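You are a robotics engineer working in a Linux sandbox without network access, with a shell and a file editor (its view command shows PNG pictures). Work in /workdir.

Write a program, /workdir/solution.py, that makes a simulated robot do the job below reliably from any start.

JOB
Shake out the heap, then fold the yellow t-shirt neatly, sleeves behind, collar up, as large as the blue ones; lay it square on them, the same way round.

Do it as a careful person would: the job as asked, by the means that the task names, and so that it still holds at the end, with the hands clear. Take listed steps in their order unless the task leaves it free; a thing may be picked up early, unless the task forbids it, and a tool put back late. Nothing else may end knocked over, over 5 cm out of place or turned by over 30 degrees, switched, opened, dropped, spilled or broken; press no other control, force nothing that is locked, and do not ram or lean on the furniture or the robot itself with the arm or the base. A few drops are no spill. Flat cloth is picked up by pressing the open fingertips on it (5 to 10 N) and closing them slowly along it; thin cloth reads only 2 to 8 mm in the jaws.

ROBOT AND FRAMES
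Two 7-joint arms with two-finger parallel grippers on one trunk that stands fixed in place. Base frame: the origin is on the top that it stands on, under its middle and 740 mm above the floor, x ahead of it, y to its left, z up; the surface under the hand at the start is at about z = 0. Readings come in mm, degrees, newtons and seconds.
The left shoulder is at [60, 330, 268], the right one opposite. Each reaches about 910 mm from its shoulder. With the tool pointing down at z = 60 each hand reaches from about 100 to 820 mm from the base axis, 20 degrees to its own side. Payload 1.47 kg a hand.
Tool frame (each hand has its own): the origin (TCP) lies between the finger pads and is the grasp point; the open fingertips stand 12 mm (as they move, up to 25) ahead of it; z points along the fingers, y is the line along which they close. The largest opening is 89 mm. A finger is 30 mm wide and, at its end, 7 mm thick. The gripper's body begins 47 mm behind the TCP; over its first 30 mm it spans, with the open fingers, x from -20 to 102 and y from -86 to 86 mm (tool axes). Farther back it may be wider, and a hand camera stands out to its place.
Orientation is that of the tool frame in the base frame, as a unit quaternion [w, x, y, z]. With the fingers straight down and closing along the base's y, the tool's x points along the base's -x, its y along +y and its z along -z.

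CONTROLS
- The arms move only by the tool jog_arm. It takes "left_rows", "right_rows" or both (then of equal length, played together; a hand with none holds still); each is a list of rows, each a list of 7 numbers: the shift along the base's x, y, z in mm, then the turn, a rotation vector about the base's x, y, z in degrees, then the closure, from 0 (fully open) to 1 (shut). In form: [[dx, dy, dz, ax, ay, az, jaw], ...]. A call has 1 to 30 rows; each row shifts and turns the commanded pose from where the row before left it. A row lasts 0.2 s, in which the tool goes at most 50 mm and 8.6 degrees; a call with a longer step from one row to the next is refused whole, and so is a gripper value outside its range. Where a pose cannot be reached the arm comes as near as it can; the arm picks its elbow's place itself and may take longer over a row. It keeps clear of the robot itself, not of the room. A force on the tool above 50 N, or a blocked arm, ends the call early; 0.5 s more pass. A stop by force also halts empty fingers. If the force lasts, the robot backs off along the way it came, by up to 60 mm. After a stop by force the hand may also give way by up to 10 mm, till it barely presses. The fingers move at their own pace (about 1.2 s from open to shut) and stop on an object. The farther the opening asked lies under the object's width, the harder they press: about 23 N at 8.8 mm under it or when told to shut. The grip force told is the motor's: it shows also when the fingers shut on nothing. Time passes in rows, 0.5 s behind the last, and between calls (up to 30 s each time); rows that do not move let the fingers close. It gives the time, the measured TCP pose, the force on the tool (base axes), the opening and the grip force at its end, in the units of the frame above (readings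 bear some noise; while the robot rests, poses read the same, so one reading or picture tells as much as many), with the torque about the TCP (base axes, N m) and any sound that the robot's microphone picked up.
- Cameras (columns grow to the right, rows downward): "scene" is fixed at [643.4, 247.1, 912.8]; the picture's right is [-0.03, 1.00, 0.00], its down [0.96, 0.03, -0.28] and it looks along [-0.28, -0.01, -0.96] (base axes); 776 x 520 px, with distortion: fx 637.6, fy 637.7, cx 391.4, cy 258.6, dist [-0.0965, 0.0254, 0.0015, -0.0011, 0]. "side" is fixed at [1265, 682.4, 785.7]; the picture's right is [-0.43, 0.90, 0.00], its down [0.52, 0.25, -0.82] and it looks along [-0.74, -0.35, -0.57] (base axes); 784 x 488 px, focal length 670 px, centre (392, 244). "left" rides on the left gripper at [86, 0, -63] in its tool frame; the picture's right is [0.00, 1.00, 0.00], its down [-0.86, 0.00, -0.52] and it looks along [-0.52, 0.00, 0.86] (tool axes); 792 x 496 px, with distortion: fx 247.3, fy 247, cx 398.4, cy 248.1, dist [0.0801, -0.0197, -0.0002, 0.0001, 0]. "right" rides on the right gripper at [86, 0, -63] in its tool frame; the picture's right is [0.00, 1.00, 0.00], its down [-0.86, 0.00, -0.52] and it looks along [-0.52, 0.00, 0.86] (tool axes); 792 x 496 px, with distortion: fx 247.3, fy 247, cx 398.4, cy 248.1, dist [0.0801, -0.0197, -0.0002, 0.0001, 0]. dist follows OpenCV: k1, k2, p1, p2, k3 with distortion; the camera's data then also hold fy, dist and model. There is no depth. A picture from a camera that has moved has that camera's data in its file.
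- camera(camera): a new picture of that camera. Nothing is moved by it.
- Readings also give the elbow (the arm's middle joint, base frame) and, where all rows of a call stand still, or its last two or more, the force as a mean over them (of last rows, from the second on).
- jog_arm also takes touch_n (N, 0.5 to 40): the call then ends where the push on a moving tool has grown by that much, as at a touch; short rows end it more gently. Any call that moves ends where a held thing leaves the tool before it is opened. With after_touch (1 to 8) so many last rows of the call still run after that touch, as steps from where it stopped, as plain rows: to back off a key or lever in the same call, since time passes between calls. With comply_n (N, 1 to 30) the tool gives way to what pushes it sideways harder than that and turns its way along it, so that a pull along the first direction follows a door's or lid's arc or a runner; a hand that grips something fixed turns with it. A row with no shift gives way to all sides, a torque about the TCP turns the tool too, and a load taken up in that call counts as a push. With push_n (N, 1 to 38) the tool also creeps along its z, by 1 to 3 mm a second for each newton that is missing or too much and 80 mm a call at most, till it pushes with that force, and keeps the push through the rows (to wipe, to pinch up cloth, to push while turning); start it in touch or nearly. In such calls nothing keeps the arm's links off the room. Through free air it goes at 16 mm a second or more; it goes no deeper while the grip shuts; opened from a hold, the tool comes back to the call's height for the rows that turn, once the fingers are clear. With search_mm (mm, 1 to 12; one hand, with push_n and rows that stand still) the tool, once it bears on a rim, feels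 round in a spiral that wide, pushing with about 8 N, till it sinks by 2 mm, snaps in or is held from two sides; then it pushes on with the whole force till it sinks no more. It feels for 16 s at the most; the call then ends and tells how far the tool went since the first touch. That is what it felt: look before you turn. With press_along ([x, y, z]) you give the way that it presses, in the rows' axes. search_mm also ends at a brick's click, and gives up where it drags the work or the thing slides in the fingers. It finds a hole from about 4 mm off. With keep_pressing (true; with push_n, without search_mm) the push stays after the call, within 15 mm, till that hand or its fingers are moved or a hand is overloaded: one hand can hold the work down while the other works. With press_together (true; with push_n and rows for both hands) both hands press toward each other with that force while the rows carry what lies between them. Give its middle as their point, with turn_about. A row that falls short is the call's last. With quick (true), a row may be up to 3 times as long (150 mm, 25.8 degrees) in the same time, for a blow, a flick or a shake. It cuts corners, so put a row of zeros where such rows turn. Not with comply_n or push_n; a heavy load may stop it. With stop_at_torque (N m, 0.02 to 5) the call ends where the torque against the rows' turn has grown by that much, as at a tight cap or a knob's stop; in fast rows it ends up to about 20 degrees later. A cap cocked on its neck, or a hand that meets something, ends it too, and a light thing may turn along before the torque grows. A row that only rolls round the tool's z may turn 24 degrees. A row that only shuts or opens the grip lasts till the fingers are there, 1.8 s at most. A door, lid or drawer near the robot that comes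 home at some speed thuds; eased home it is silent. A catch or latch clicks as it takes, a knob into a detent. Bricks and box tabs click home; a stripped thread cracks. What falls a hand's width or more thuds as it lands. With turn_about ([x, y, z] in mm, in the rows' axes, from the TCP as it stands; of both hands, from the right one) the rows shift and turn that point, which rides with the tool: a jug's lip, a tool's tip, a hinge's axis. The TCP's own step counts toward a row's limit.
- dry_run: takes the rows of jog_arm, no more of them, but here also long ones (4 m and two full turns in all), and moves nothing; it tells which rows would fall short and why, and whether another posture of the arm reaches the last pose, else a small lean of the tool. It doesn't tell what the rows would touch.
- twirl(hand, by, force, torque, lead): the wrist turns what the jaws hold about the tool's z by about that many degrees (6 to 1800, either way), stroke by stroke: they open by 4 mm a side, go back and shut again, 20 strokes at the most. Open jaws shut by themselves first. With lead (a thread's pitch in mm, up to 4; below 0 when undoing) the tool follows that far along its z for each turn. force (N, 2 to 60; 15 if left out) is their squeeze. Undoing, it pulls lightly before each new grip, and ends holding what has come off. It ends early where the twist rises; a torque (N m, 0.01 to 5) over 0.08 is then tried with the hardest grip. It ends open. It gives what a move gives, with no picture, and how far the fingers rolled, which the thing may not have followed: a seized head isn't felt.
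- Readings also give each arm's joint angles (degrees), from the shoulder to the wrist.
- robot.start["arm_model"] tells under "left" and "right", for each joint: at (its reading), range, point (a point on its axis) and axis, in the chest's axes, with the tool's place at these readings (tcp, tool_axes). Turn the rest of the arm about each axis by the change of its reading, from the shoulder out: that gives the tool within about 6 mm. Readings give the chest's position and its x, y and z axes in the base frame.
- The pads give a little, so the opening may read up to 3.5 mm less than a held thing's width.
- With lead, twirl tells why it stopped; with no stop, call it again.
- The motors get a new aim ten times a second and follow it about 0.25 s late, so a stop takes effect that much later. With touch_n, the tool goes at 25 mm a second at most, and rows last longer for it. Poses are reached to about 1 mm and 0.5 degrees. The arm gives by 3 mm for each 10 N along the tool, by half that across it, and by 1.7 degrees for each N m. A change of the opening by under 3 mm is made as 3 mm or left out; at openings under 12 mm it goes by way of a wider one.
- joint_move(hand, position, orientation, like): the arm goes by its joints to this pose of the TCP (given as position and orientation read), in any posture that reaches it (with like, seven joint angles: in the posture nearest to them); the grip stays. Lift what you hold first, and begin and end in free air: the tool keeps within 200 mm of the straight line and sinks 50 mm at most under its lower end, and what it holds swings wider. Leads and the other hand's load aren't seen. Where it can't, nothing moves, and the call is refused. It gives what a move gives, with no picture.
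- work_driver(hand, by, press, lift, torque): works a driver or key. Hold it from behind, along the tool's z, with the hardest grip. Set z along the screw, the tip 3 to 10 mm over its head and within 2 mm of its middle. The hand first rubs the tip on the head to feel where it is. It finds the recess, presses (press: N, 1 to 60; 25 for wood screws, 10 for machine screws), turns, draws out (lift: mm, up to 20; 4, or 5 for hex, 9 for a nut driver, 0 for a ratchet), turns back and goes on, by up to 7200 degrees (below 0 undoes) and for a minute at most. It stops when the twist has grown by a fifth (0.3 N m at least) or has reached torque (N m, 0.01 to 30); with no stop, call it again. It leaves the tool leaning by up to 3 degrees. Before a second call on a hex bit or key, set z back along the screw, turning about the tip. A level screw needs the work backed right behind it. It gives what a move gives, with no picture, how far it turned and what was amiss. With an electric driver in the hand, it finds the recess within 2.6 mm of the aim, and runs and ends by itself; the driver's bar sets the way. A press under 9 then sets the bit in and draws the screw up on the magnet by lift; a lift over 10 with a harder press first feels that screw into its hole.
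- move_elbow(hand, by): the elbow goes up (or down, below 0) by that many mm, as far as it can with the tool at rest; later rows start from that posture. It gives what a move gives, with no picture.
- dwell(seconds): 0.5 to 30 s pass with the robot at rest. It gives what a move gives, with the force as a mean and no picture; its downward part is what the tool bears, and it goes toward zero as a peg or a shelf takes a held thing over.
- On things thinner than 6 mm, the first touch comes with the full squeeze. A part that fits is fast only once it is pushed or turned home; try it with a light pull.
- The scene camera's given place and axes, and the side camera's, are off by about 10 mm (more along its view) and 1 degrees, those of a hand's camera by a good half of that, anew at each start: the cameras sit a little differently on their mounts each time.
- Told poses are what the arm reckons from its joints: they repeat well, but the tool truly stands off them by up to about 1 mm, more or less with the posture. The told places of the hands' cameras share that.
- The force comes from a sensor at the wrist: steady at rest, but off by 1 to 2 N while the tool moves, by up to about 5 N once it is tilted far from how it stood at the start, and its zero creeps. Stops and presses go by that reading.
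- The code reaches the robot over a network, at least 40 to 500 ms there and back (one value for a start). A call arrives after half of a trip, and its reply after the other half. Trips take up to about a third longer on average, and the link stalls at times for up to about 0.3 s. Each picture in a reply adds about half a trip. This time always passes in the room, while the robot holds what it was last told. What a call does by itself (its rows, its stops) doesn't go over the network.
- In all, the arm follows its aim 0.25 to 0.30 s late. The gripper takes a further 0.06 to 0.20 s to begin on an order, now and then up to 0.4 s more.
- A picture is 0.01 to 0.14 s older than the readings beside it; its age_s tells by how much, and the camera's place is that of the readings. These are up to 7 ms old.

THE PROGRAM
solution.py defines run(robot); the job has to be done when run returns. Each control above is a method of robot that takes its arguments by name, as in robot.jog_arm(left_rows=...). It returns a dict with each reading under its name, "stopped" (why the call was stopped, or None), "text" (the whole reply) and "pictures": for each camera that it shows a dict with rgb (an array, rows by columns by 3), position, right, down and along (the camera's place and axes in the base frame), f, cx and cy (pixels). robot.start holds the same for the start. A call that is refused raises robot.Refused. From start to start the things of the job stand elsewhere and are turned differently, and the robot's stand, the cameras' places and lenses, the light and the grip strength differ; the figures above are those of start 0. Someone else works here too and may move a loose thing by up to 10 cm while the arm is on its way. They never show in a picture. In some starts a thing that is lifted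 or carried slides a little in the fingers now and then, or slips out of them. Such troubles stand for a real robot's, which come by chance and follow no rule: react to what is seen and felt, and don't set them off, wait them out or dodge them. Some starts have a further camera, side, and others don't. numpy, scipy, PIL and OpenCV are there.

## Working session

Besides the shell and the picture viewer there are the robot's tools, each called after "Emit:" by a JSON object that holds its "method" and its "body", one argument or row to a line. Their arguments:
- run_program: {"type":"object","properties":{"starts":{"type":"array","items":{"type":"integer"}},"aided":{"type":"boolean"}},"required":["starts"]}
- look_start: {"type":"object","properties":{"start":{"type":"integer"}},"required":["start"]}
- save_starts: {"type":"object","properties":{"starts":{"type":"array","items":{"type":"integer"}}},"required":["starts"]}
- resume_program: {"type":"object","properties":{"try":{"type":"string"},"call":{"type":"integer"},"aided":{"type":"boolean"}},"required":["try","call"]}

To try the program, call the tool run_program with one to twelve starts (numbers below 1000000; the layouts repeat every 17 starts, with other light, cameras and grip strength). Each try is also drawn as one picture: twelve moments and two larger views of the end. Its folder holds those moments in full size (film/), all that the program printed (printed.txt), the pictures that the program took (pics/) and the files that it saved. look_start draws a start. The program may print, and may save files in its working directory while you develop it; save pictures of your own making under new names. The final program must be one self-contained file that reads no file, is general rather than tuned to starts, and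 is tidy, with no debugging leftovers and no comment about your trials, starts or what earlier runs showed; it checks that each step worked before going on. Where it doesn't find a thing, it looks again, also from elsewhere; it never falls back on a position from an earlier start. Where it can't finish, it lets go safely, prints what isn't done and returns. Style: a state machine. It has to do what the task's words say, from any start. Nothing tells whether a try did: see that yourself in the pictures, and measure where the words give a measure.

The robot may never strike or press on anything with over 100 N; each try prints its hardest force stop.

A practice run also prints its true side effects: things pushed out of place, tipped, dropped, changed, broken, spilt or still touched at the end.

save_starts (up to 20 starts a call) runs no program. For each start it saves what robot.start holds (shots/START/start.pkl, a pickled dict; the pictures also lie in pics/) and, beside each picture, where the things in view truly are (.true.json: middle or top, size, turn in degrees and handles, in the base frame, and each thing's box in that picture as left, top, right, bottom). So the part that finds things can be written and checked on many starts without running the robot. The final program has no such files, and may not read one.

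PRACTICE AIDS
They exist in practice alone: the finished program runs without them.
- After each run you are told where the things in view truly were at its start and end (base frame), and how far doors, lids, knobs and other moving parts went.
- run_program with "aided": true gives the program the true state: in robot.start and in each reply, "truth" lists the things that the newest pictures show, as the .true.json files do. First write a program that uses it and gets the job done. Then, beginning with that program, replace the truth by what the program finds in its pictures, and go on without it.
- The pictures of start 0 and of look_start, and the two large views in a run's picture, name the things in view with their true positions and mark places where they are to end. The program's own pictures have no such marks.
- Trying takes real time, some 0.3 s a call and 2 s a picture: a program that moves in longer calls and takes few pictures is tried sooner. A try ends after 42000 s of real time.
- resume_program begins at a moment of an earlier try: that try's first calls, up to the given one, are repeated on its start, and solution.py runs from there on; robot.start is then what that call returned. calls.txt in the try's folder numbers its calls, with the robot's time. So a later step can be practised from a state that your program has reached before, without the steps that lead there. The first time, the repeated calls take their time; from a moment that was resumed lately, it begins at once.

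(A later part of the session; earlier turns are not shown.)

```bash
cd /tmp/w; cat > /tmp/t4.py <<'E'
import sys; sys.path.insert(0,'/workdir/dev'); sys.path.insert(0,'/workdir')
from mock0 import *
import solution
ot=Handler.travel; orr=Planner.route
def route(self,hand,a,b,others,floor):
    r=orr(self,hand,a,b,others,floor); print('route',hand,np.degrees(a).round(),np.degrees(b).round(),self.arms[hand].pose(np.array([a,b]))[0].round().tolist(),self.clearance(hand,np.array([a,b]),others),r is not None); return r
Planner.route=route
solution.run(Kin(int(sys.argv[1])))
E
python3 /tmp/t4.py 5 | grep -v think | cut -c1-260 | head -30
```

```text
start 5
clock 21:02:45
room -43.0 541.0 525.0
route right [-58. -26.  25. 128.  11.  77. 142.] [ 96. -39.  26. 149. -20.  87.  55.] [[379.0, -494.0, 300.0], [48.0, -106.0, 252.0]] [143.1  27.1] True
route left [  32.   18.   16.   91.   -5.   71. -131.] [  64.   42.   18.   56.   -3.  103. -103.] [[457.0, -71.0, 246.0], [191.0, -225.0, 239.0]] [62.2 52.5] True
SEE 1 area 23680 open 0.18 top 129.0 {'H1': ([129.0, -209.0, 2.0], -9), 'H2': ([170.0, -138.0, 1.0], 57), 'S1': ([272.0, -210.0, 1.0], 7), 'S2': ([94.0, -148.0, 3.0], 3), 'N': ([290.0, -123.0, 2.0], 10)}
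   dists {'H1H2': 82, 'H1S1': 143, 'H1S2': 70, 'H1N': 183, 'H2S1': 125, 'H2S2': 77, 'H2N': 121, 'S1S2': 188, 'S1N': 89, 'S2N': 198}
  option 0 2.9 ['right'] True
   right [[98.0, -174.0, 133.0], [98.0, -174.0, 33.0], [114.0, -196.0, 150.0], [185.0, -298.0, 400.0], [256.0, -400.0, 500.0], [256.0, -253.0, 360.0], [256.0, -82.0, 197.0], [256.0, 90.0, 34.0], [256.0, 115.0, 130.0]] strain 0.1
route left [  64.   42.   18.   56.   -3.  103. -103.] [132.   4.  12. 100.  -1.  76. -12.] [[191.0, -225.0, 239.0], [-338.0, 29.0, 303.0]] [52.5 43.8] False
route right [ 96. -39.  26. 149. -20.  87.  55.] [ 70. -39.   7. 165.   3.  75.  -6.] [[48.0, -106.0, 252.0], [98.0, -174.0, 133.0]] [27.1 28.4] True
route left [  64.   42.   18.   56.   -3.  103. -103.] [132.   4.  12. 100.  -1.  76. -12.] [[191.0, -225.0, 239.0], [-338.0, 29.0, 303.0]] [28.4 43.8] False
route left [  64.   42.   18.   56.   -3.  103. -103.] [ 45.  -4.  11. 127.   1.  56. -34.] [[191.0, -225.0, 239.0], [300.0, -37.0, 191.0]] [52.5 55. ] True
route right [ 96. -39.  26. 149. -20.  87.  55.] [ 70. -39.   7. 165.   3.  75.  -6.] [[48.0, -106.0, 252.0], [98.0, -174.0, 133.0]] [27.1 62. ] True
route left [ 45.  -4.  11. 127.   1.  56. -34.] [132.   4.  12. 100.  -1.  76. -12.] [[300.0, -37.0, 191.0], [-338.0, 29.0, 303.0]] [55.  43.8] False
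route left [  64.   42.   18.   56.   -3.  103. -103.] [ 50.  -7.  -2. 125.  -0.  62. -14.] [[191.0, -225.0, 239.0], [351.0, 12.0, 227.0]] [52.5 41.9] True
route right [ 96. -39.  26. 149. -20.  87.  55.] [ 70. -39.   7. 165.   3.  75.  -6.] [[48.0, -106.0, 252.0], [98.0, -174.0, 133.0]] [27.1 62. ] True
route left [ 50.  -7.  -2. 125.  -0.  62. -14.] [132.   4.  12. 100.  -1.  76. -12.] [[351.0, 12.0, 227.0], [-338.0, 29.0, 303.0]] [41.9 43.8] False
Traceback (most recent call last):
  File "/workdir/solution.py", line 78, in run
    try: Exp(robot,VARIANTS[i]).go()
         ~~~~~~~~~~~~~~~~~~~~~~~~~^^
  File "/workdir/solution.py", line 63, in go
    s.lay([s.grip(tip)],0,450,200,style)
    ~~~~~^^^^^^^^^^^^^^^^^^^^^^^^^^^^^^^
  File "/workdir/solution.py", line 33, in lay
    s.h.pinch(courses); P=lambda i:s.h.poses(courses,i)
    ~~~~~~~~~^^^^^^^^^
  File "/tmp/all_src.py", line 900, in pinch
    self.travel(goals)
```

```bash
cd /workdir; python3 - <<'E'
s=open('src/b_arm.py').read()
s=s.replace("""            via = np.clip(via, arm.limits[:, 0] + 0.1, arm.limits[:, 1] - 0.1)
""","""            if attempt:
                via[:60, 1:6] = np.radians([-42, 0, 156, 0, 66] + self.rng.normal(size=(60, 5)) * [12, 12, 9, 15, 20])
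                via[:30, 0] = ends[np.arange(30) % 2, 0] + 0.15 * self.rng.normal(size=30)
            via = np.clip(via, arm.limits[:, 0] + 0.1, arm.limits[:, 1] - 0.1)
""")
s=s.replace('''"""Postures that lead from start to goal by straight joint moves, the TCP staying above floor."""''','''"""Postures that lead from start to goal by straight joint moves, the TCP staying above floor.
        Among the postures tried on the way are some with the arm tucked in, to turn past the pole."""''')
s=s.replace("""                return min(paths, key=lambda path: np.abs(np.diff(path, axis=0)).max(1).sum())[1:]
""","""                path = min(paths, key=lambda path: np.abs(np.diff(path, axis=0)).max(1).sum())
                short = [start]
                while len(path) > 1:
                    reached = free(np.tile(path[0], (len(path) - 1, 1)), np.array(path[1:]))
                    path = path[1 + max(np.flatnonzero(reached), default=0):]
                    short.append(path[0])
                return short[1:]
""")
open('src/b_arm.py','w').write(s)
s=open('src/e_moves.py').read()
s=s.replace("""        return 0.5 * np.abs(goals - start).max(-1) + 0.8 * (goals[..., 0] - start[0]) ** 2
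""","""        past_pole = (goals[..., 0] + 0.7 * goals[..., 2] > 1.85) != (start[0] + 0.7 * start[2] > 1.85)
        return 0.5 * np.abs(goals - start).max(-1) + 0.8 * (goals[..., 0] - start[0]) ** 2 + 4 * past_pole
""")
s=s.replace("swinging the whole arm round counts most","swinging the whole arm round counts most, above all past the pole")
open('src/e_moves.py','w').write(s)
E
cd /tmp/w; for i in 5 2 9 6 3; do python3 /tmp/t2.py $i | grep -E "MOCK|True|Error|Trouble|^start|room|PAIR|camera scene" | cut -c1-100; done
```

```text
start 5
room -43.0 541.0 525.0
6 camera scene  | think 0.0 real 0/3 t 9.2(+0.0) 
  option 0 2.9 ['right'] True
22 camera scene  | think 0.0 real 0/3 t 42.1(+0.0) 
  option 0 1.2 ['right'] True
44 camera scene  | think 0.0 real 0/5 t 85.6(+0.0) 
PAIR S1 S2
  option 3 16.2 ['right', 'left'] True
64 camera scene  | think 0.0 real 0/10 t 125.3(+0.0) 
PAIR S1 S2
  option 3 16.1 ['right', 'left'] True
   MOCK clearance 7 jm
83 camera scene  | think 0.0 real 0/15 t 161.0(+0.0) 
start 2
room -44.0 625.0 537.0
5 camera scene  | think 0.0 real 0/3 t 10.1(+0.0) 
  option 0 0.6 ['left'] True
20 camera scene  | think 0.0 real 0/3 t 37.8(+0.0) 
  option 0 0.1 ['right'] True
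36 camera scene  | think 0.0 real 0/4 t 70.0(+0.0) 
PAIR S1 S2
  option 0 3.1 ['right', 'left'] True
   MOCK clearance 7 jog
   MOCK clearance 4 jog
   MOCK clearance 0 jog
   MOCK clearance -3 jog
   MOCK clearance 1 jog
   MOCK clearance 1 jog
57 camera scene  | think 0.0 real 0/5 t 113.5(+0.0) 
PAIR S1 S2
  option 0 3.1 ['right', 'left'] True
   MOCK clearance 8 jm
75 camera scene  | think 0.0 real 0/7 t 146.7(+0.0) 
start 9
room -46.0 715.0 555.0
5 camera scene  | think 0.0 real 0/3 t 7.5(+0.0) 
  option 0 0.2 ['right'] True
20 camera scene  | think 0.0 real 0/3 t 38.2(+0.0) 
  option 0 0.2 ['right'] True
36 camera scene  | think 0.0 real 0/4 t 67.9(+0.0) 
PAIR S1 S2
  option 14 11.3 ['right', 'left'] True
   MOCK miss right [32.6]
53 camera scene  | think 0.0 real 0/20 t 103.9(+0.0) 
PAIR S1 S2
  option 14 11.7 ['right', 'left'] True
   MOCK clearance 9 jm
72 camera scene  | think 0.0 real 0/37 t 141.9(+0.0) 
start 6
room -44.0 619.0 549.0
   MOCK clearance 10 jm
5 camera scene  | think 0.0 real 0/3 t 13.2(+0.0) 
  option 0 0.0 ['right'] True
21 camera scene  | think 0.0 real 0/3 t 44.8(+0.0) 
  option 0 0.1 ['right'] True
36 camera scene  | think 0.0 real 0/4 t 71.0(+0.0) 
PAIR S1 S2
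  option 0 4.4 ['right', 'left'] True
55 camera scene  | think 0.0 real 0/5 t 109.5(+0.0) 
PAIR S1 S2
  option 0 4.5 ['right', 'left'] True
74 camera scene  | think 0.0 real 0/7 t 145.3(+0.0) 
start 3
room -46.0 523.0 549.0
5 camera scene  | think 0.0 real 0/2 t 5.2(+0.0) 
  option 2 0.6 ['left'] True
20 camera scene  | think 0.0 real 0/4 t 40.0(+0.0) 
  option 0 1.4 ['right'] True
36 camera scene  | think 0.0 real 0/5 t 73.7(+0.0) 
PAIR S1 S2
  option 4 20.4 ['right', 'left'] True
56 camera scene  | think 0.0 real 0/12 t 113.1(+0.0) 
PAIR S1 S2
  option 2 17.1 ['right', 'left'] True
    print('PAIR',a,b); s.lay([s.grip(s.c[a],40),s.grip(s.c[b],40)],*D,style)
    raise Trouble("no free way for the arms")
lib.Trouble: no free way for the arms
```

```bash
cd /workdir; python3 - <<'E'
s=open('solution.py').read()
s=s.replace("    def lay(s,grips,span,hang,wide,style):\n","""    def lay(s,*a):
        if time.time()-s.robot.t0>2900: raise TimeoutError
        try: s.lay_(*a)
        except Trouble as e:
            print('TROUBLE',e,s.body.now['text'][:300])
            if str(e).startswith('no '): raise Trouble('no plan')
            Rows(s.body,HANDS).by(2*UP,opening=89,least=5).by(80*UP*(min(s.body.pose(h)[0][2] for h in HANDS)<120)).play()
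            s.see(np.array(s.robot.yellow['centre'])*[1,1,0]+heading(np.arange(0,360,15.))*250); s.ahead=heading(0.)
    def lay_(s,grips,span,hang,wide,style):
""")
open('solution.py','w').write(s)
E
cd /tmp/w; python3 /tmp/t2.py 6 | tail -2 | cut -c1-150
```

```text
SEE 5 area 24000 open 0.18 top 129.0 {'H1': ([185.0, -190.0, 2.0], -13), 'H2': ([245.0, -134.0, 1.0], 58), 'S1': ([320.0, -234.0, 1.0], 11), 'S2': ([1
   dists {'H1H2': 82, 'H1S1': 142, 'H1S2': 72, 'H1N': 182, 'H2S1': 125, 'H2S2': 76, 'H2N': 121, 'S1S2': 188, 'S1N': 89, 'S2N': 197}
```

Emit:
{"method": "run_program", "body": {
  "starts": [2,9,5,1,6,3],
  "aided": true
}}

```text
start 2: the program ran to its end; ended at 187 s after 79 calls; force stops 0; side effects: none; picture: runs/005_start2/film.png
truly, at the start (base frame, mm): yellow t-shirt middle [259.0, -173.0, 35.0], its own corners (two of the hem, then the upper outer ends) [[189.0, -212.0, 2.0], [245.0, -152.0, 1.0], [328.0, -246.0, 1.0], [169.0, -144.0, 3.0]], the middle of its top edge [365.0, -165.0, 2.0], 18% lying open; comb set box middle [428.0, 11.0, 713.0], turned -45.0 degrees
truly, at the end (base frame, mm): yellow t-shirt middle [446.0, 25.0, 9.0], its own corners (two of the hem, then the upper outer ends) [[163.0, 8.0, 2.0], [395.0, -238.0, 5.0], [677.0, -110.0, 7.0], [419.0, 191.0, 1.0]], the middle of its top edge [513.0, 80.0, 2.0], 64% lying open; comb set box middle [428.0, 11.0, 713.0], turned -45.0 degrees; hair oil box middle [488.0, 71.0, 720.0], turned -45.0 degrees; shampoo bar box middle [548.0, 131.0, 716.0], turned -45.0 degrees
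 jog_arm 9 push | think 0.0 real 263/2764 t 158.7(+8.7)  l[328, -104, 29] w6.3 f8 r[143, 16, 29] w4.0 f8
66 jog_arm 18  | think 0.0 real 117/2881 t 162.9(+4.2)  l[39, -137, 475] w3.3 f10 r[345, -449, 477] w3.6 f10
67 jog_arm 13  | think 0.0 real 43/2925 t 164.3(+1.4) stopped in row 4 (left hand): the force on the tool changed by as much as was asked; the commanded pose now lies on the row's line, as far along as the tool got l[40, -133, 475] w3.3 f11 r[348, -452, 478] w3.6 f10
time: 164.3
left_position: [39.6, -132.8, 475.2]
left_orientation: [0.657, 0.66, -0.364, 0.02]
left_force: [7.8, -7.2, -0.7]
left_ft_torque: [0.05, -0.08, 0.24]
left_width: 3.3
left_gripper_force: 28.0
left_joint angles: [44.4, -43.6, 24.9, 142.5, 105.0, 56.7, -38.8]
left_elbow: [-74.9, 430.9, 512.9]
right_position: [347.7, -451.5, 478.3]
right_orientation: [0.319, 0.166, 0.932, 0.047]
right_force
SPAN 443.28874337163126
68 jog_arm 11  | think 0.0 real 89/3014 t 167.2(+2.9)  l[42, -137, 475] w3.3 f8 r[344, -448, 477] w3.6 f8
HANG {'H1': [-7.0, -232.0, 148.0], 'H2': [216.0, -430.0, 146.0], 'S1': [377.0, -447.0, 461.0], 'S2': [60.0, -173.0, 417.0], 'N': [188.0, -260.0, 390.0]} 0.22
69 camera side  | think 0.0 real 5/3019 t 167.2(+0.0) 
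70 jog_arm 13  | think 0.0 real 98/3116 t 170.7(+3.5)  l[377, 192, 34] w2.6 f10 r[675, -112, 33] w3.6 f6
71 jog_arm 10  | think 0.0 real 124/3240 t 176.1(+5.4)  l[390, 218, 139] w88.8 f0 r[696, -101, 148] w88.8 f1
72 dwell 0  | think 0.0 real 4/3245 t 177.7(+1.6)  l[390, 218, 139] w88.8 f0 r[696, -101, 148] w88.8 f1
73 dwell 0  | think 0.0 real 3/3248 t 179.3(+1.6)  l[390, 218, 139] w88.8 f0 r[696, -101, 148] w88.8 f1
74 joint_move left  | think 0.4 real 4/3252 t 181.3(+2.0)  l[351, 68, 353] w88.8 f0 r[696, -101, 148] w88.8 f1 dq 0
75 joint_move right  | think 0.0 real 5/3258 t 183.6(+2.3)  l[351, 69, 352] w88.8 f1 r[405, -42, 495] w88.8 f1 dq 31
76 joint_move right  | think 0.0 real 7/3265 t 186.7(+3.1)  l[351, 69, 352] w88.8 f0 r[199, -74, 500] w88.8 f1 dq 6
77 camera right  | think 0.0 real 2/3267 t 186.7(+0.0) 
78 camera left  | think 0.0 real 1/3268 t 186.7(+0.0) 
79 camera scene  | think 0.0 real 1/3270 t 186.7(+0.0) 
SEE 5 area 120992 open 0.64 top 49.0 {'H1': ([163.0, 8.0, 2.0], -4), 'H2': ([395.0, -238.0, 5.0], -6), 'S1': ([677.0, -110.0, 7.0], 0), 'S2': ([419.0, 191.0, 1.0], 41), 'N': ([513.0, 80.0, 2.0], 24)}
   dists {'H1H2': 338, 'H1S1': 527, 'H1S2': 315, 'H1N': 357, 'H2S1': 310, 'H2S2': 430, 'H2N': 339, 'S1S2': 396, 'S1N': 251, 'S2N': 145}

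start 9: the program ran to its end; ended at 184 s after 73 calls; force stops 0; side effects: none; picture: runs/005_start9/film.png
truly, at the start (base frame, mm): yellow t-shirt middle [276.0, -337.0, 35.0], its own corners (two of the hem, then the upper outer ends) [[203.0, -369.0, 2.0], [264.0, -315.0, 1.0], [337.0, -417.0, 1.0], [189.0, -300.0, 3.0]], the middle of its top edge [383.0, -340.0, 2.0], 17% lying open
truly, at the end (base frame, mm): yellow t-shirt middle [409.0, -172.0, 9.0], its own corners (two of the hem, then the upper outer ends) [[549.0, 38.0, 2.0], [604.0, -80.0, 13.0], [410.0, -352.0, 3.0], [293.0, -120.0, 1.0]], the middle of its top edge [214.0, -280.0, 3.0], 67% lying open
59 jog_arm 9 push | think 0.0 real 200/3008 t 153.2(+8.6)  l[325, -68, 27] w7.3 f7 r[491, 12, 29] w3.3 f8
60 jog_arm 13  | think 0.0 real 86/3094 t 156.8(+3.6)  l[63, -204, 525] w3.3 f12 r[186, -426, 525] w3.3 f11
61 jog_arm 14  | think 0.0 real 40/3133 t 158.3(+1.5) stopped in row 3 (right hand): the force on the tool changed by as much as was asked; the commanded pose now lies on the row's line, as far along as the tool got l[66, -203, 524] w3.3 f9 r[186, -426, 525] w3.3 f9
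time: 158.3
left_position: [65.8, -203.4, 524.4]
left_orientation: [0.565, 0.694, -0.367, 0.254]
left_force: [4.8, -7.3, -1.4]
left_ft_torque: [-0.1, -0.04, 0.29]
left_width: 3.3
left_gripper_force: 28.1
left_joint angles: [104.6, -24.9, -12.0, 134.6, 9.7, -6.8, 23.4]
left_elbow: [90.1, 402.0, 554.9]
right_position: [185.9, -426.5, 525.4]
right_orientation: [-0.173, 0.819, -0.538, -0.098]
right_fo
SPAN 253.37446595898334
62 jog_arm 15  | think 0.0 real 86/3220 t 162.2(+3.9)  l[68, -208, 525] w3.3 f5 r[183, -422, 525] w3.3 f5
HANG {'H1': [60.0, -245.0, 500.0], 'H2': [185.0, -410.0, 500.0], 'S1': [164.0, -464.0, 152.0], 'S2': [135.0, -202.0, 166.0], 'N': [141.0, -304.0, 70.0]} 0.14
63 camera side  | think 0.0 real 11/3231 t 162.2(+0.0) 
64 jog_arm 14  | think 0.0 real 83/3313 t 166.4(+4.2)  l[520, 45, 33] w2.9 f9 r[632, -155, 31] w3.3 f9
65 jog_arm 10  | think 0.0 real 118/3431 t 172.4(+6.0)  l[539, 72, 139] w88.9 f0 r[657, -157, 144] w88.9 f0
66 dwell 0  | think 0.0 real 8/3439 t 174.3(+1.9)  l[539, 72, 139] w88.9 f0 r[658, -157, 144] w88.9 f1
67 dwell 0  | think 0.0 real 4/3442 t 176.1(+1.8)  l[539, 72, 139] w88.9 f0 r[658, -157, 144] w88.9 f0
68 joint_move left  | think 0.4 real 6/3448 t 178.6(+2.5)  l[344, 13, 357] w88.9 f1 r[657, -157, 144] w88.9 f0 dq 1
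69 joint_move right  | think 0.0 real 5/3454 t 180.5(+1.9)  l[344, 13, 358] w88.9 f0 r[520, -282, 423] w88.9 f1 dq 1
70 joint_move right  | think 0.0 real 4/3457 t 182.2(+1.7)  l[344, 13, 358] w88.9 f0 r[379, -193, 507] w88.9 f0 dq 0
71 camera right  | think 0.0 real 3/3461 t 182.2(+0.0) 
72 camera left  | think 0.0 real 3/3463 t 182.2(+0.0) 
73 camera scene  | think 0.0 real 2/3465 t 182.2(+0.0) 
SEE 5 area 121752 open 0.67 top 38.0 {'H1': ([549.0, 38.0, 2.0], -8), 'H2': ([604.0, -80.0, 13.0], -6), 'S1': ([410.0, -352.0, 3.0], 21), 'S2': ([293.0, -120.0, 1.0], 33), 'N': ([214.0, -280.0, 3.0], 4)}
   dists {'H1H2': 131, 'H1S1': 414, 'H1S2': 301, 'H1N': 462, 'H2S1': 334, 'H2S2': 314, 'H2N': 438, 'S1S2': 260, 'S1N': 209, 'S2N': 178}

start 5: the program ran to its end; ended at 177 s after 76 calls; force stops 0; side effects: none; picture: runs/005_start5/film.png
truly, at the start (base frame, mm): yellow t-shirt middle [188.0, -155.0, 35.0], its own corners (two of the hem, then the upper outer ends) [[129.0, -209.0, 2.0], [170.0, -138.0, 1.0], [272.0, -210.0, 1.0], [94.0, -148.0, 3.0]], the middle of its top edge [290.0, -123.0, 2.0], 18% lying open; floor fan vanes middle [780.0, -616.0, 250.0], turned to 0.0 degrees (shut 0.0, open 180.0)
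truly, at the end (base frame, mm): yellow t-shirt middle [411.0, -41.0, 10.0], its own corners (two of the hem, then the upper outer ends) [[384.0, 173.0, 13.0], [560.0, -53.0, 21.0], [576.0, -29.0, 27.0], [154.0, -88.0, 7.0]], the middle of its top edge [357.0, -150.0, 8.0], 54% lying open; comb set box middle [357.0, 81.0, 713.0], turned -45.0 degrees
truly, parts that move: floor fan vanes turns from 0 (shut) to 180 (open) degrees: 0 at the start, 0 to 0 on the way, 0 at the end

62 jog_arm 9 push | think 0.0 real 139/2703 t 144.8(+4.2)  l[291, -34, 30] w2.7 f7 r[234, 184, 32] w9.2 f8
63 jog_arm 19  | think 0.0 real 147/2850 t 150.0(+5.2)  l[19, -202, 527] w2.4 f1 r[203, -387, 526] w8.0 f1
64 jog_arm 13  | think 0.0 real 45/2895 t 151.7(+1.7) stopped in row 6 (right hand): the force on the tool changed by as much as was asked; the commanded pose now lies on the row's line, as far along as the tool got l[10, -189, 526] w2.4 f4 r[215, -400, 527] w8.0 f4
time: 151.7
left_position: [9.7, -189.2, 526.1]
left_orientation: [-0.16, -0.346, -0.598, 0.705]
left_force: [2.8, -2.7, -0.6]
left_ft_torque: [-0.28, -0.13, 0.2]
left_width: 2.4
left_gripper_force: 24.0
left_joint angles: [23.4, -52.5, 47.6, 134.5, 131.2, 52.3, 131.9]
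left_elbow: [-149.0, 377.9, 474.0]
right_position: [214.7, -399.9, 527.0]
right_orientation: [0.043, 0.401, 0.915, -0.002]
right_f
SPAN 293.97329810715803
65 jog_arm 19  | think 0.0 real 127/3022 t 156.1(+4.4)  l[11, -194, 526] w2.4 f2 r[210, -396, 527] w7.7 f3
HANG {'H1': [1.0, -224.0, 521.0], 'H2': [205.0, -411.0, 491.0], 'S1': [214.0, -401.0, 513.0], 'S2': [20.0, -220.0, 154.0], 'N': [133.0, -328.0, 270.0]} 0.13
66 camera side  | think 0.0 real 4/3027 t 156.1(+0.0) 
67 jog_arm 13  | think 0.0 real 98/3125 t 159.5(+3.4)  l[383, 174, 31] w2.4 f6 r[577, -27, 35] w8.0 f9
68 jog_arm 10  | think 0.0 real 96/3221 t 163.6(+4.1)  l[398, 192, 145] w88.4 f0 r[596, -12, 143] w88.7 f1
69 dwell 0  | think 0.0 real 4/3225 t 165.2(+1.6)  l[398, 192, 145] w88.4 f0 r[596, -12, 142] w88.7 f1
70 dwell 0  | think 0.0 real 4/3229 t 166.7(+1.5)  l[398, 192, 145] w88.4 f0 r[596, -12, 142] w88.7 f1
71 joint_move left  | think 0.3 real 11/3241 t 172.0(+5.3)  l[276, 47, 354] w88.4 f0 r[596, -12, 142] w88.7 f1 dq 1
72 joint_move right  | think 0.0 real 8/3248 t 174.9(+2.9)  l[277, 47, 354] w88.4 f0 r[222, -278, 597] w88.7 f2 dq 2
73 joint_move right  | think 0.0 real 5/3253 t 176.8(+1.9)  l[277, 47, 354] w88.4 f0 r[116, -181, 470] w88.7 f2 dq 7
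74 camera right  | think 0.0 real 1/3255 t 176.8(+0.0) 
75 camera left  | think 0.0 real 1/3256 t 176.8(+0.0) 
76 camera scene  | think 0.0 real 1/3258 t 176.8(+0.0) 
SEE 5 area 104364 open 0.54 top 43.0 {'H1': ([384.0, 173.0, 13.0], 23), 'H2': ([560.0, -53.0, 21.0], 47), 'S1': ([576.0, -29.0, 27.0], 32), 'S2': ([154.0, -88.0, 7.0], -7), 'N': ([357.0, -150.0, 8.0], 27)}
   dists {'H1H2': 287, 'H1S1': 279, 'H1S2': 348, 'H1N': 324, 'H2S1': 29, 'H2S2': 408, 'H2N': 225, 'S1S2': 427, 'S1N': 251, 'S2N': 212}

start 1: the program ran to its end; ended at 85 s after 36 calls; force stops 0; side effects: none; picture: runs/005_start1/film.png
truly, at the start (base frame, mm): yellow t-shirt middle [520.0, 458.0, 35.0], its own corners (two of the hem, then the upper outer ends) [[588.0, 416.0, 2.0], [509.0, 435.0, 1.0], [551.0, 553.0, 1.0], [539.0, 365.0, 3.0]], the middle of its top edge [462.0, 547.0, 2.0], 18% lying open; folded blue t-shirt middle [287.0, 59.0, 31.0], turned 74.0 degrees; folded blue t-shirt middle [288.0, 55.0, 10.0], turned 71.0 degrees
truly, at the end (base frame, mm): yellow t-shirt middle [491.0, 467.0, 10.0], its own corners (two of the hem, then the upper outer ends) [[691.0, 290.0, 2.0], [600.0, 468.0, 20.0], [233.0, 590.0, 19.0], [656.0, 396.0, 1.0]], the middle of its top edge [392.0, 468.0, 2.0], 38% lying open
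', 'left'] False
  option 2 44.4 ['left', 'right'] False
  option 3 44.7 ['right', 'left'] False
TROUBLE no plan time: 84.3
left_position: [513.7, 564.2, 324.9]
left_orientation: [0.206, 0.704, -0.65, 0.197]
left_force: [1.1, -1.4, 1.3]
left_ft_torque: [0.26, 0.17, -0.11]
left_width: 89.0
left_gripper_force: 0.0
left_joint angles: [-46.4, 23.2, 8.7, 73.4, 23.2, 103.6, -121.8]
left_elbow: [178.0, 443.0, 517.1]

TROUBLE no plan
PAIR H1 H2
  option 0 42.8 ['right', 'left'] False
  option 1 43.0 ['right', 'left'] False
TROUBLE no plan time: 84.3
left_position: [513.7, 564.2, 324.9]
left_orientation: [0.206, 0.704, -0.65, 0.197]
left_force: [1.1, -1.4, 1.3]
left_ft_torque: [0.26, 0.17, -0.11]
left_width: 89.0
left_gripper_force: 0.0
left_joint angles: [-46.4, 23.2, 8.7, 73.4, 23.2, 103.6, -121.8]
left_elbow: [178.0, 443.0, 517.1]

TROUBLE no plan
{'H1H2': 41.75262773523616, 'S1S2': 25.972783376289804, 'H1S2': np.float64(84.33945501956651), 'H2S1': 66.75262773523616, 'H1S1': 25, 'H2S2': np.float64(144.55352694038774)}
PAIR H1 S1
  option 0 42.8 ['right', 'left'] False
  option 1 43.9 ['right', 'left'] False
  option 2 44.1 ['right', 'left'] False
  option 3 44.2 ['right', 'left'] False
  option 4 44.2 ['right', 'left'] False
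TROUBLE no plan time: 84.3
left_position: [513.7, 564.2, 324.9]
left_orientation: [0.206, 0.704, -0.65, 0.197]
left_force: [1.1, -1.4, 1.3]
left_ft_torque: [0.26, 0.17, -0.11]
left_width: 89.0
left_gripper_force: 0.0
left_joint angles: [-46.4, 23.2, 8.7, 73.4, 23.2, 103.6, -121.8]
left_elbow: [178.0, 443.0, 517.1]

TROUBLE no plan
PAIR S1 S2
  option 0 42.2 ['left', 'right'] False
  option 1 42.5 ['right', 'left'] False
  option 2 44.4 ['left', 'right'] False
  option 3 44.7 ['right', 'left'] False
TROUBLE no plan time: 84.3
left_position: [513.7, 564.2, 324.9]
left_orientation: [0.206, 0.704, -0.65, 0.197]
left_force: [1.1, -1.4, 1.3]
left_ft_torque: [0.26, 0.17, -0.11]
left_width: 89.0
left_gripper_force: 0.0
left_joint angles: [-46.4, 23.2, 8.7, 73.4, 23.2, 103.6, -121.8]
left_elbow: [178.0, 443.0, 517.1]

TROUBLE no plan
PAIR H1 H2
  option 0 42.8 ['right', 'left'] False
  option 1 43.0 ['right', 'left'] False
TROUBLE no plan time: 84.3
left_position: [513.7, 564.2, 324.9]
left_orientation: [0.206, 0.704, -0.65, 0.197]
left_force: [1.1, -1.4, 1.3]
left_ft_torque: [0.26, 0.17, -0.11]
left_width: 89.0
left_gripper_force: 0.0
left_joint angles: [-46.4, 23.2, 8.7, 73.4, 23.2, 103.6, -121.8]
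left_elbow: [178.0, 443.0, 517.1]

TROUBLE no plan

start 6: the program ran to its end; ended at 173 s after 76 calls; force stops 0; side effects: none; picture: runs/005_start6/film.png
truly, at the start (base frame, mm): yellow t-shirt middle [257.0, -156.0, 35.0], its own corners (two of the hem, then the upper outer ends) [[185.0, -190.0, 2.0], [245.0, -134.0, 1.0], [320.0, -234.0, 1.0], [170.0, -120.0, 3.0]], the middle of its top edge [364.0, -157.0, 2.0], 18% lying open
truly, at the end (base frame, mm): yellow t-shirt middle [192.0, -16.0, 15.0], its own corners (two of the hem, then the upper outer ends) [[395.0, 160.0, 4.0], [304.0, -31.0, 12.0], [36.0, -89.0, 1.0], [115.0, 45.0, 1.0]], the middle of its top edge [113.0, -182.0, 16.0], 36% lying open
 t 134.0(+2.1)  l[252, -152, 33] w41.6 f1 r[308, -386, 33] w42.2 f1
54 jog_arm 9 push | think 0.0 real 356/2444 t 142.7(+8.7)  l[254, -154, 27] w2.6 f9 r[311, -386, 29] w7.3 f8
55 jog_arm 11  | think 0.0 real 81/2526 t 145.8(+3.1)  l[68, -222, 525] w2.3 f1 r[250, -408, 526] w6.3 f1
56 jog_arm 14  | think 0.0 real 80/2605 t 148.9(+3.1) stopped in row 11 (right hand): the held thing left the tool; the commanded pose is now the measured one l[32, -186, 524] w2.3 f1 r[285, -443, 526] w0.0 f1
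time: 148.9
left_position: [31.8, -186.3, 524.2]
left_orientation: [0.571, 0.718, -0.337, 0.213]
left_force: [-0.1, 0.1, -0.8]
left_ft_torque: [0.01, -0.01, 0.04]
left_width: 2.3
left_gripper_force: 16.3
left_joint angles: [94.9, -27.7, 1.1, 136.0, 17.2, -3.5, 28.1]
left_elbow: [67.0, 420.1, 552.1]
right_position: [285.1, -443.4, 526.2]
right_orientation: [-0.013, 0.921, -0.384, 0.07]
right_force:
SPAN 360.92284494057725
57 jog_arm 11  | think 0.0 real 69/2674 t 152.0(+3.1)  l[36, -190, 523] w2.3 f1 r[281, -439, 526] w0.0 f1
HANG {'H1': [40.0, -229.0, 511.0], 'H2': [125.0, -254.0, 231.0], 'S1': [29.0, -102.0, 1.0], 'S2': [-16.0, -229.0, 144.0], 'N': [94.0, -219.0, 30.0]} 0.12
58 camera side  | think 0.0 real 10/2684 t 152.0(+0.0) 
59 jog_arm 13  | think 0.0 real 83/2767 t 156.1(+4.1)  l[404, 178, 29] w2.3 f2 r[650, -70, 31] w0.0 f0
60 jog_arm 10  | think 0.0 real 59/2826 t 160.3(+4.2)  l[421, 194, 144] w88.8 f1 r[665, -55, 145] w88.8 f1
61 dwell 0  | think 0.0 real 5/2830 t 162.2(+1.9)  l[421, 194, 144] w88.8 f1 r[665, -55, 145] w88.8 f1
62 dwell 0  | think 0.0 real 4/2834 t 164.1(+1.9)  l[421, 194, 144] w88.8 f1 r[665, -55, 145] w88.8 f1
63 joint_move left  | think 0.2 real 7/2842 t 166.9(+2.8)  l[248, 4, 411] w88.8 f1 r[665, -55, 145] w88.8 f1 dq 2
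64 joint_move right  | think 0.0 real 6/2848 t 169.5(+2.6)  l[248, 4, 411] w88.8 f1 r[270, -342, 398] w88.8 f1 dq 2
65 joint_move right  | think 0.0 real 5/2852 t 171.2(+1.7)  l[248, 4, 411] w88.8 f1 r[260, -100, 515] w88.8 f2 dq 1
66 camera right  | think 0.0 real 2/2854 t 171.2(+0.0) 
67 camera left  | think 0.0 real 3/2857 t 171.2(+0.0) 
68 camera scene  | think 0.0 real 3/2860 t 171.2(+0.0) 
SEE 5 area 65248 open 0.36 top 51.0 {'H1': ([395.0, 160.0, 4.0], 17), 'H2': ([304.0, -31.0, 12.0], -7), 'S1': ([36.0, -89.0, 1.0], 24), 'S2': ([115.0, 45.0, 1.0], 1), 'N': ([113.0, -182.0, 16.0], 18)}
   dists {'H1H2': 212, 'H1S1': 437, 'H1S2': 303, 'H1N': 443, 'H2S1': 274, 'H2S2': 204, 'H2N': 244, 'S1S2': 156, 'S1N': 122, 'S2N': 228}

start 3: the program ran to its end; ended at 182 s after 76 calls; force stops 0; side effects: child tee is still touched; picture: runs/005_start3/film.png
truly, at the start (base frame, mm): yellow t-shirt middle [177.0, -116.0, 35.0], its own corners (two of the hem, then the upper outer ends) [[100.0, -139.0, 2.0], [167.0, -93.0, 1.0], [227.0, -203.0, 1.0], [95.0, -68.0, 3.0]], the middle of its top edge [282.0, -132.0, 2.0], 18% lying open
truly, at the end (base frame, mm): yellow t-shirt middle [177.0, -374.0, 29.0], its own corners (two of the hem, then the upper outer ends) [[171.0, -375.0, 37.0], [124.0, -391.0, 57.0], [143.0, -356.0, 35.0], [76.0, -418.0, 1.0]], the middle of its top edge [191.0, -236.0, 7.0], 17% lying open
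2833 t 143.9(+1.3)  l[369, -124, 133] w88.7 f0 r[379, -300, 396] w88.7 f0 dq 0
62 joint_move right  | think 0.0 real 4/2837 t 145.9(+2.0)  l[369, -124, 133] w88.7 f0 r[589, -101, 132] w88.7 f0 dq 0
63 jog_arm 6  | think 0.0 real 14/2851 t 147.8(+1.9)  l[370, -124, 32] w42.0 f1 r[589, -102, 33] w42.0 f1
64 jog_arm 9 push | think 0.0 real 277/3128 t 156.2(+8.4)  l[373, -126, 31] w7.2 f8 r[590, -101, 31] w7.6 f7
65 jog_arm 15  | think 0.0 real 103/3232 t 160.0(+3.8) stopped in row 15 (left hand): the held thing left the tool; the commanded pose is now the measured one l[-24, -196, 524] w0.0 f2 r[162, -383, 526] w7.2 f1
TROUBLE the move was stopped: stopped in row 15 (left hand): the held thing left the tool; the commanded pose is now the measured one time: 160.0
left_position: [-24.1, -195.5, 524.5]
left_orientation: [0.66, 0.68, -0.319, -0.027]
left_force: [-0.9, 1.4, -0.1]
left_ft_torque: [-0.01, 0.0, 0.17]
left_width: 0.0
left_gripper_force: 21.0
left_joint angles: [156.3, -38.2, -42.7, 133.6, 35.4, -9.9, 7.9]
left_elbow: [212.9, 358.0, 521.9
66 jog_arm 6  | think 0.0 real 97/3329 t 164.6(+4.6)  l[-24, -195, 526] w88.7 f2 r[162, -383, 527] w88.7 f0
67 joint_move left  | think 0.6 real 90/3419 t 168.9(+4.3)  l[35, -206, 534] w88.7 f2 r[162, -383, 527] w88.7 f1 dq 7
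68 joint_move left  | think 0.0 real 57/3476 t 171.5(+2.6)  l[130, 90, 340] w88.7 f0 r[162, -383, 527] w88.7 f0 dq 2
69 joint_move left  | think 0.0 real 28/3504 t 172.9(+1.4)  l[-19, 158, 270] w88.7 f0 r[162, -382, 527] w88.7 f0 dq 2
70 joint_move left  | think 0.0 real 29/3533 t 174.2(+1.3)  l[-63, 203, 172] w88.7 f1 r[162, -383, 527] w88.7 f0 dq 2
71 joint_move left  | think 0.0 real 38/3571 t 176.0(+1.8)  l[-284, 4, 154] w88.7 f0 r[162, -383, 527] w88.7 f1 dq 2
72 joint_move left  | think 0.0 real 65/3636 t 179.0(+3.0)  l[-171, -100, 324] w88.7 f1 r[162, -383, 527] w88.7 f1 dq 5
73 joint_move right  | think 0.0 real 45/3682 t 181.1(+2.1)  l[-171, -100, 323] w88.7 f1 r[185, -348, 376] w88.7 f0 dq 2
74 camera right  | think 0.0 real 4/3686 t 181.1(+0.0) 
75 camera left  | think 0.0 real 6/3692 t 181.1(+0.0) 
76 camera scene  | think 0.0 real 8/3700 t 181.1(+0.0) 
SEE 5 area 28712 open 0.17 top 95.0 {'H1': ([171.0, -375.0, 37.0], 35), 'H2': ([124.0, -391.0, 57.0], 17), 'S1': ([143.0, -356.0, 35.0], 2), 'S2': ([76.0, -418.0, 1.0], 2), 'N': ([191.0, -236.0, 7.0], -6)}
   dists {'H1H2': 54, 'H1S1': 34, 'H1S2': 110, 'H1N': 144, 'H2S1': 45, 'H2S2': 79, 'H2N': 176, 'S1S2': 97, 'S1N': 132, 'S2N': 215}
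```

```bash
cd /workdir; grep -vE "^(left|right)_|^time|^$" runs/005_start2/printed.txt | cut -c1-230 | grep -v "joint_move" | head -90
```

```text
start 2
clock 21:05:34
room -44.0 625.0 537.0
3 camera left  | think 0.0 real 1/34 t 9.8(+0.0) 
4 camera right  | think 0.0 real 2/36 t 9.8(+0.0) 
5 camera scene  | think 0.0 real 2/37 t 9.8(+0.0) 
SEE 1 area 32160 open 0.18 top 131.0 {'H1': ([189.0, -212.0, 2.0], 24), 'H2': ([245.0, -152.0, 1.0], 69), 'S1': ([328.0, -246.0, 1.0], 9), 'S2': ([169.0, -144.0, 3.0], 18), 'N': ([365.0, -165.0, 2.0], 14)}
   dists {'H1H2': 82, 'H1S1': 143, 'H1S2': 71, 'H1N': 182, 'H2S1': 125, 'H2S2': 76, 'H2N': 121, 'S1S2': 189, 'S1N': 89, 'S2N': 197}
  option 0 0.7 ['left'] True
   left [[161.0, -171.0, 133.0], [161.0, -171.0, 33.0], [172.0, -190.0, 150.0], [222.0, -276.0, 400.0], [272.0, -362.0, 500.0], [310.0, -220.0, 360.0], [355.0, -55.0, 197.0], [399.0, 111.0, 34.0], [406.0, 135.0, 130.0]] strain 0.2
9 jog_arm 6  | think 0.0 real 44/102 t 18.8(+1.9)  l[161, -170, 34] w41.9 f5 r[-329, -637, 232] w88.8 f0
10 jog_arm 9 push | think 0.0 real 430/532 t 27.2(+8.4)  l[162, -172, 34] w7.3 f7 r[-329, -637, 232] w88.8 f0
11 jog_arm 18  | think 0.0 real 150/682 t 31.5(+4.3)  l[272, -360, 495] w5.6 f1 r[-328, -637, 232] w88.8 f0
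HANG {'H1': [267.0, -441.0, 233.0], 'H2': [303.0, -422.0, 103.0], 'S1': [217.0, -418.0, 94.0], 'S2': [236.0, -427.0, 435.0], 'N': [179.0, -390.0, 253.0]} 0.11
12 camera side  | think 0.0 real 4/686 t 31.5(+0.0) 
13 jog_arm 11  | think 0.0 real 107/793 t 34.5(+3.0)  l[399, 109, 36] w3.6 f5 r[-328, -637, 232] w88.8 f0
14 jog_arm 10  | think 0.0 real 125/918 t 38.9(+4.4)  l[405, 137, 149] w88.4 f0 r[-328, -637, 232] w88.8 f0
15 dwell 0  | think 0.0 real 4/922 t 40.5(+1.6)  l[405, 137, 149] w88.4 f0 r[-328, -637, 232] w88.8 f0
16 dwell 0  | think 0.0 real 5/928 t 42.2(+1.7)  l[405, 137, 149] w88.4 f0 r[-328, -637, 232] w88.8 f0
20 camera left  | think 0.0 real 2/949 t 49.5(+0.0) 
21 camera right  | think 0.0 real 1/950 t 49.5(+0.0) 
22 camera scene  | think 0.0 real 1/951 t 49.5(+0.0) 
SEE 2 area 59052 open 0.33 top 56.0 {'H1': ([367.0, -143.0, 35.0], 76), 'H2': ([360.0, -232.0, 4.0], -1), 'S1': ([257.0, -236.0, 19.0], 9), 'S2': ([360.0, 47.0, 40.0], 63), 'N': ([247.0, -65.0, 2.0], 1)}
   dists {'H1H2': 95, 'H1S1': 145, 'H1S2': 190, 'H1N': 147, 'H2S1': 104, 'H2S2': 281, 'H2N': 202, 'S1S2': 302, 'S1N': 172, 'S2N': 164}
  option 0 1.0 ['right'] True
   right [[271.0, -216.0, 133.0], [271.0, -216.0, 33.0], [280.0, -239.0, 189.0], [320.0, -340.0, 504.0], [361.0, -442.0, 630.0], [313.0, -262.0, 451.0], [256.0, -53.0, 243.0], [200.0, 157.0, 34.0], [194.0, 181.0, 130.0]] strain 0.
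25 jog_arm 6  | think 0.0 real 20/995 t 59.4(+1.9)  l[466, 113, 203] w88.4 f0 r[270, -216, 33] w41.6 f0
26 jog_arm 9 push | think 0.0 real 127/1122 t 63.7(+4.3)  l[466, 113, 203] w88.4 f0 r[273, -215, 30] w3.3 f7
27 jog_arm 21  | think 0.0 real 111/1234 t 68.5(+4.8)  l[466, 113, 203] w88.4 f0 r[358, -443, 628] w2.6 f1
HANG {'H1': [393.0, -507.0, 76.0], 'H2': [358.0, -474.0, 235.0], 'S1': [374.0, -451.0, 607.0], 'S2': [458.0, -493.0, 124.0], 'N': [361.0, -391.0, 370.0]} 0.1
28 camera side  | think 0.0 real 3/1237 t 68.5(+0.0) 
29 jog_arm 15  | think 0.0 real 92/1329 t 72.4(+3.9)  l[466, 113, 203] w88.4 f1 r[200, 156, 34] w2.6 f1
30 jog_arm 10  | think 0.0 real 76/1405 t 76.0(+3.6)  l[466, 113, 203] w88.4 f0 r[194, 181, 150] w88.8 f0
31 dwell 0  | think 0.0 real 5/1410 t 77.6(+1.6)  l[466, 113, 203] w88.4 f0 r[194, 181, 150] w88.8 f0
32 dwell 0  | think 0.0 real 6/1415 t 79.2(+1.6)  l[466, 113, 203] w88.4 f0 r[194, 181, 150] w88.8 f0
38 camera right  | think 0.0 real 2/1455 t 90.3(+0.0) 
39 camera left  | think 0.0 real 2/1457 t 90.3(+0.0) 
40 camera scene  | think 0.0 real 2/1458 t 90.3(+0.0) 
SEE 3 area 76796 open 0.42 top 40.0 {'H1': ([342.0, -328.0, 2.0], -7), 'H2': ([242.0, -183.0, 8.0], 48), 'S1': ([203.0, 139.0, 14.0], 36), 'S2': ([400.0, -250.0, 1.0], 4), 'N': ([246.0, -29.0, 2.0], 60)}
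   dists {'H1H2': 176, 'H1S1': 487, 'H1S2': 97, 'H1N': 314, 'H2S1': 324, 'H2S2': 172, 'H2N': 154, 'S1S2': 436, 'S1N': 174, 'S2N': 269}
{'H1H2': 38.02759412958543, 'S1S2': 51.22717711620794, 'H1S2': np.float64(97.794033104958), 'H2S1': 89.25477124579336, 'H1S1': 51.22717711620794, 'H2S2': 63.02759412958543}
PAIR H1 H2
  option 0 3.6 ['right', 'left'] True
   right [[337.0, -294.0, 133.0], [337.0, -294.0, 33.0], [322.0, -301.0, 159.0], [269.0, -349.0, 424.0], [248.0, -421.0, 530.0], [358.0, -311.0, 381.0], [487.0, -182.0, 208.0], [616.0, -54.0, 34.0], [633.0, -36.0, 130.0]] strain 0
   left [[264.0, -180.0, 133.0], [264.0, -180.0, 33.0], [245.0, -187.0, 159.0], [146.0, -199.0, 424.0], [15.0, -188.0, 530.0], [125.0, -78.0, 381.0], [254.0, 51.0, 208.0], [382.0, 180.0, 34.0], [400.0, 198.0, 130.0]] strain 4.9
44 jog_arm 6  | think 0.0 real 19/1515 t 103.5(+1.8)  l[265, -182, 36] w42.2 f5 r[336, -295, 32] w41.6 f0
45 jog_arm 9 push | think 0.0 real 373/1888 t 112.4(+8.9)  l[266, -183, 35] w7.6 f7 r[338, -293, 28] w3.6 f8
46 jog_arm 10  | think 0.0 real 94/1982 t 115.2(+2.8)  l[61, -217, 523] w3.6 f34 r[215, -390, 527] w3.3 f33
47 jog_arm 14  | think 0.0 real 43/2025 t 116.6(+1.4) stopped in row 4 (left hand): the force on the tool changed by as much as was asked; the commanded pose now lies on the row's line, as far along as the tool got l[65, -214, 523
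SPAN 234.73446700474133
48 jog_arm 11  | think 0.0 real 85/2110 t 119.4(+2.8)  l[67, -217, 524] w3.3 f10 r[215, -388, 526] w2.6 f9
HANG {'H1': [217.0, -399.0, 500.0], 'H2': [65.0, -298.0, 375.0], 'S1': [23.0, -185.0, 140.0], 'S2': [194.0, -276.0, 177.0], 'N': [110.0, -186.0, 142.0]} 0.15
49 camera side  | think 0.0 real 7/2118 t 119.4(+0.0) 
50 jog_arm 13  | think 0.0 real 133/2251 t 122.9(+3.5)  l[436, 144, 33] w2.6 f10 r[578, -15, 31] w2.6 f9
51 jog_arm 10  | think 0.0 real 160/2411 t 128.7(+5.8)  l[451, 174, 137] w88.8 f0 r[605, -9, 147] w88.8 f0
52 dwell 0  | think 0.0 real 6/2417 t 130.3(+1.6)  l[451, 174, 137] w88.8 f0 r[605, -9, 147] w88.8 f1
53 dwell 0  | think 0.0 real 4/2421 t 131.9(+1.6)  l[451, 174, 137] w88.8 f0 r[605, -9, 147] w88.8 f1
58 camera right  | think 0.0 real 2/2454 t 140.0(+0.0) 
59 camera left  | think 0.0 real 2/2456 t 140.0(+0.0) 
60 camera scene  | think 0.0 real 1/2458 t 140.0(+0.0) 
SEE 4 area 88656 open 0.49 top 50.0 {'H1': ([581.0, 34.0, 2.0], -10), 'H2': ([387.0, 47.0, 9.0], 87), 'S1': ([109.0, 8.0, 7.0], 8), 'S2': ([339.0, -119.0, 1.0], 21), 'N': ([204.0, -89.0, 14.0], 31)}
   dists {'H1H2': 195, 'H1S1': 473, 'H1S2': 286, 'H1N': 397, 'H2S1': 281, 'H2S2': 173, 'H2N': 228, 'S1S2': 263, 'S1N': 136, 'S2N': 139}
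{'H1H2': 101.98116548174943, 'S1S2': 11.333093887848143, 'H1S2': 36.33309388784814, 'H2S1': 101.98116548174943, 'H1S1': 25, 'H2S2': 113.31425936959758}
PAIR S1 S2
  option 0 13.0 ['right', 'left'] True
   right [[142.0, 15.0, 133.0], [142.0, 15.0, 33.0], [124.0, -39.0, 144.0], [134.0, -313.0, 384.0], [372.0, -474.0, 480.0], [472.0, -374.0, 346.0], [588.0, -258.0, 190.0], [704.0, -141.0, 34.0], [722.0, -124.0, 130.0]] strain 4.4
   left [[326.0, -101.0, 133.0], [326.0, -101.0, 33.0], [336.0, -98.0, 144.0], [288.0, -49.0, 384.0], [11.0, -113.0, 480.0], [111.0, -13.0, 346.0], [227.0, 103.0, 190.0], [344.0, 219.0, 34.0], [361.0, 237.0, 130.0]] strain 0.5
64 jog_arm 6  | think 0.0 real 19/2501 t 150.0(+1.9)  l[326, -101, 32] w42.2 f0 r[142, 15, 33] w41.6 f0
65 jog_arm 9 push | think 0.0 real 263/2764 t 158.7(+8.7)  l[328, -104, 29] w6.3 f8 r[143, 16, 29] w4.0 f8
66 jog_arm 18  | think 0.0 real 117/2881 t 162.9(+4.2)  l[39, -137, 475] w3.3 f10 r[345, -449, 477] w3.6 f10
67 jog_arm 13  | think 0.0 real 43/2925 t 164.3(+1.4) stopped in row 4 (left hand): the force on the tool changed by as much as was asked; the commanded pose now lies on the row's line, as far along as the tool got l[40, -133, 475
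SPAN 443.28874337163126
68 jog_arm 11  | think 0.0 real 89/3014 t 167.2(+2.9)  l[42, -137, 475] w3.3 f8 r[344, -448, 477] w3.6 f8
HANG {'H1': [-7.0, -232.0, 148.0], 'H2': [216.0, -430.0, 146.0], 'S1': [377.0, -447.0, 461.0], 'S2': [60.0, -173.0, 417.0], 'N': [188.0, -260.0, 390.0]} 0.22
69 camera side  | think 0.0 real 5/3019 t 167.2(+0.0) 
70 jog_arm 13  | think 0.0 real 98/3116 t 170.7(+3.5)  l[377, 192, 34] w2.6 f10 r[675, -112, 33] w3.6 f6
71 jog_arm 10  | think 0.0 real 124/3240 t 176.1(+5.4)  l[390, 218, 139] w88.8 f0 r[696, -101, 148] w88.8 f1
72 dwell 0  | think 0.0 real 4/3245 t 177.7(+1.6)  l[390, 218, 139] w88.8 f0 r[696, -101, 148] w88.8 f1
73 dwell 0  | think 0.0 real 3/3248 t 179.3(+1.6)  l[390, 218, 139] w88.8 f0 r[696, -101, 148] w88.8 f1
77 camera right  | think 0.0 real 2/3267 t 186.7(+0.0) 
78 camera left  | think 0.0 real 1/3268 t 186.7(+0.0) 
79 camera scene  | think 0.0 real 1/3270 t 186.7(+0.0) 
SEE 5 area 120992 open 0.64 top 49.0 {'H1': ([163.0, 8.0, 2.0], -4), 'H2': ([395.0, -238.0, 5.0], -6), 'S1': ([677.0, -110.0, 7.0], 0), 'S2': ([419.0, 191.0, 1.0], 41), 'N': ([513.0, 80.0, 2.0], 24)}
   dists {'H1H2': 338, 'H1S1': 527, 'H1S2': 315, 'H1N': 357, 'H2S1': 310, 'H2S2': 430, 'H2N': 339, 'S1S2': 396, 'S1N': 251, 'S2N': 145}
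```

```bash
cd /workdir; python3 - <<'E'
import cv2,numpy as np,os
rows=[]
for s in (2,9,5,6,3,1):
    r=[]
    for k in range(2,6):
        f=f'runs/005_start{s}/chart{k}.jpg'
        im=cv2.imread(f)[50:450,50:450] if os.path.exists(f) else np.zeros((400,400,3),'u1')
        cv2.putText(im,f'{s}/{k}',(4,16),0,.6,(0,0,255),2); r.append(im)
    rows.append(np.hstack(r))
cv2.imwrite('/tmp/m.jpg',np.vstack(rows[:3]),[1,92]); cv2.imwrite('/tmp/m2.jpg',np.vstack(rows[3:]),[1,92])
E
```

```text
(no output)
```

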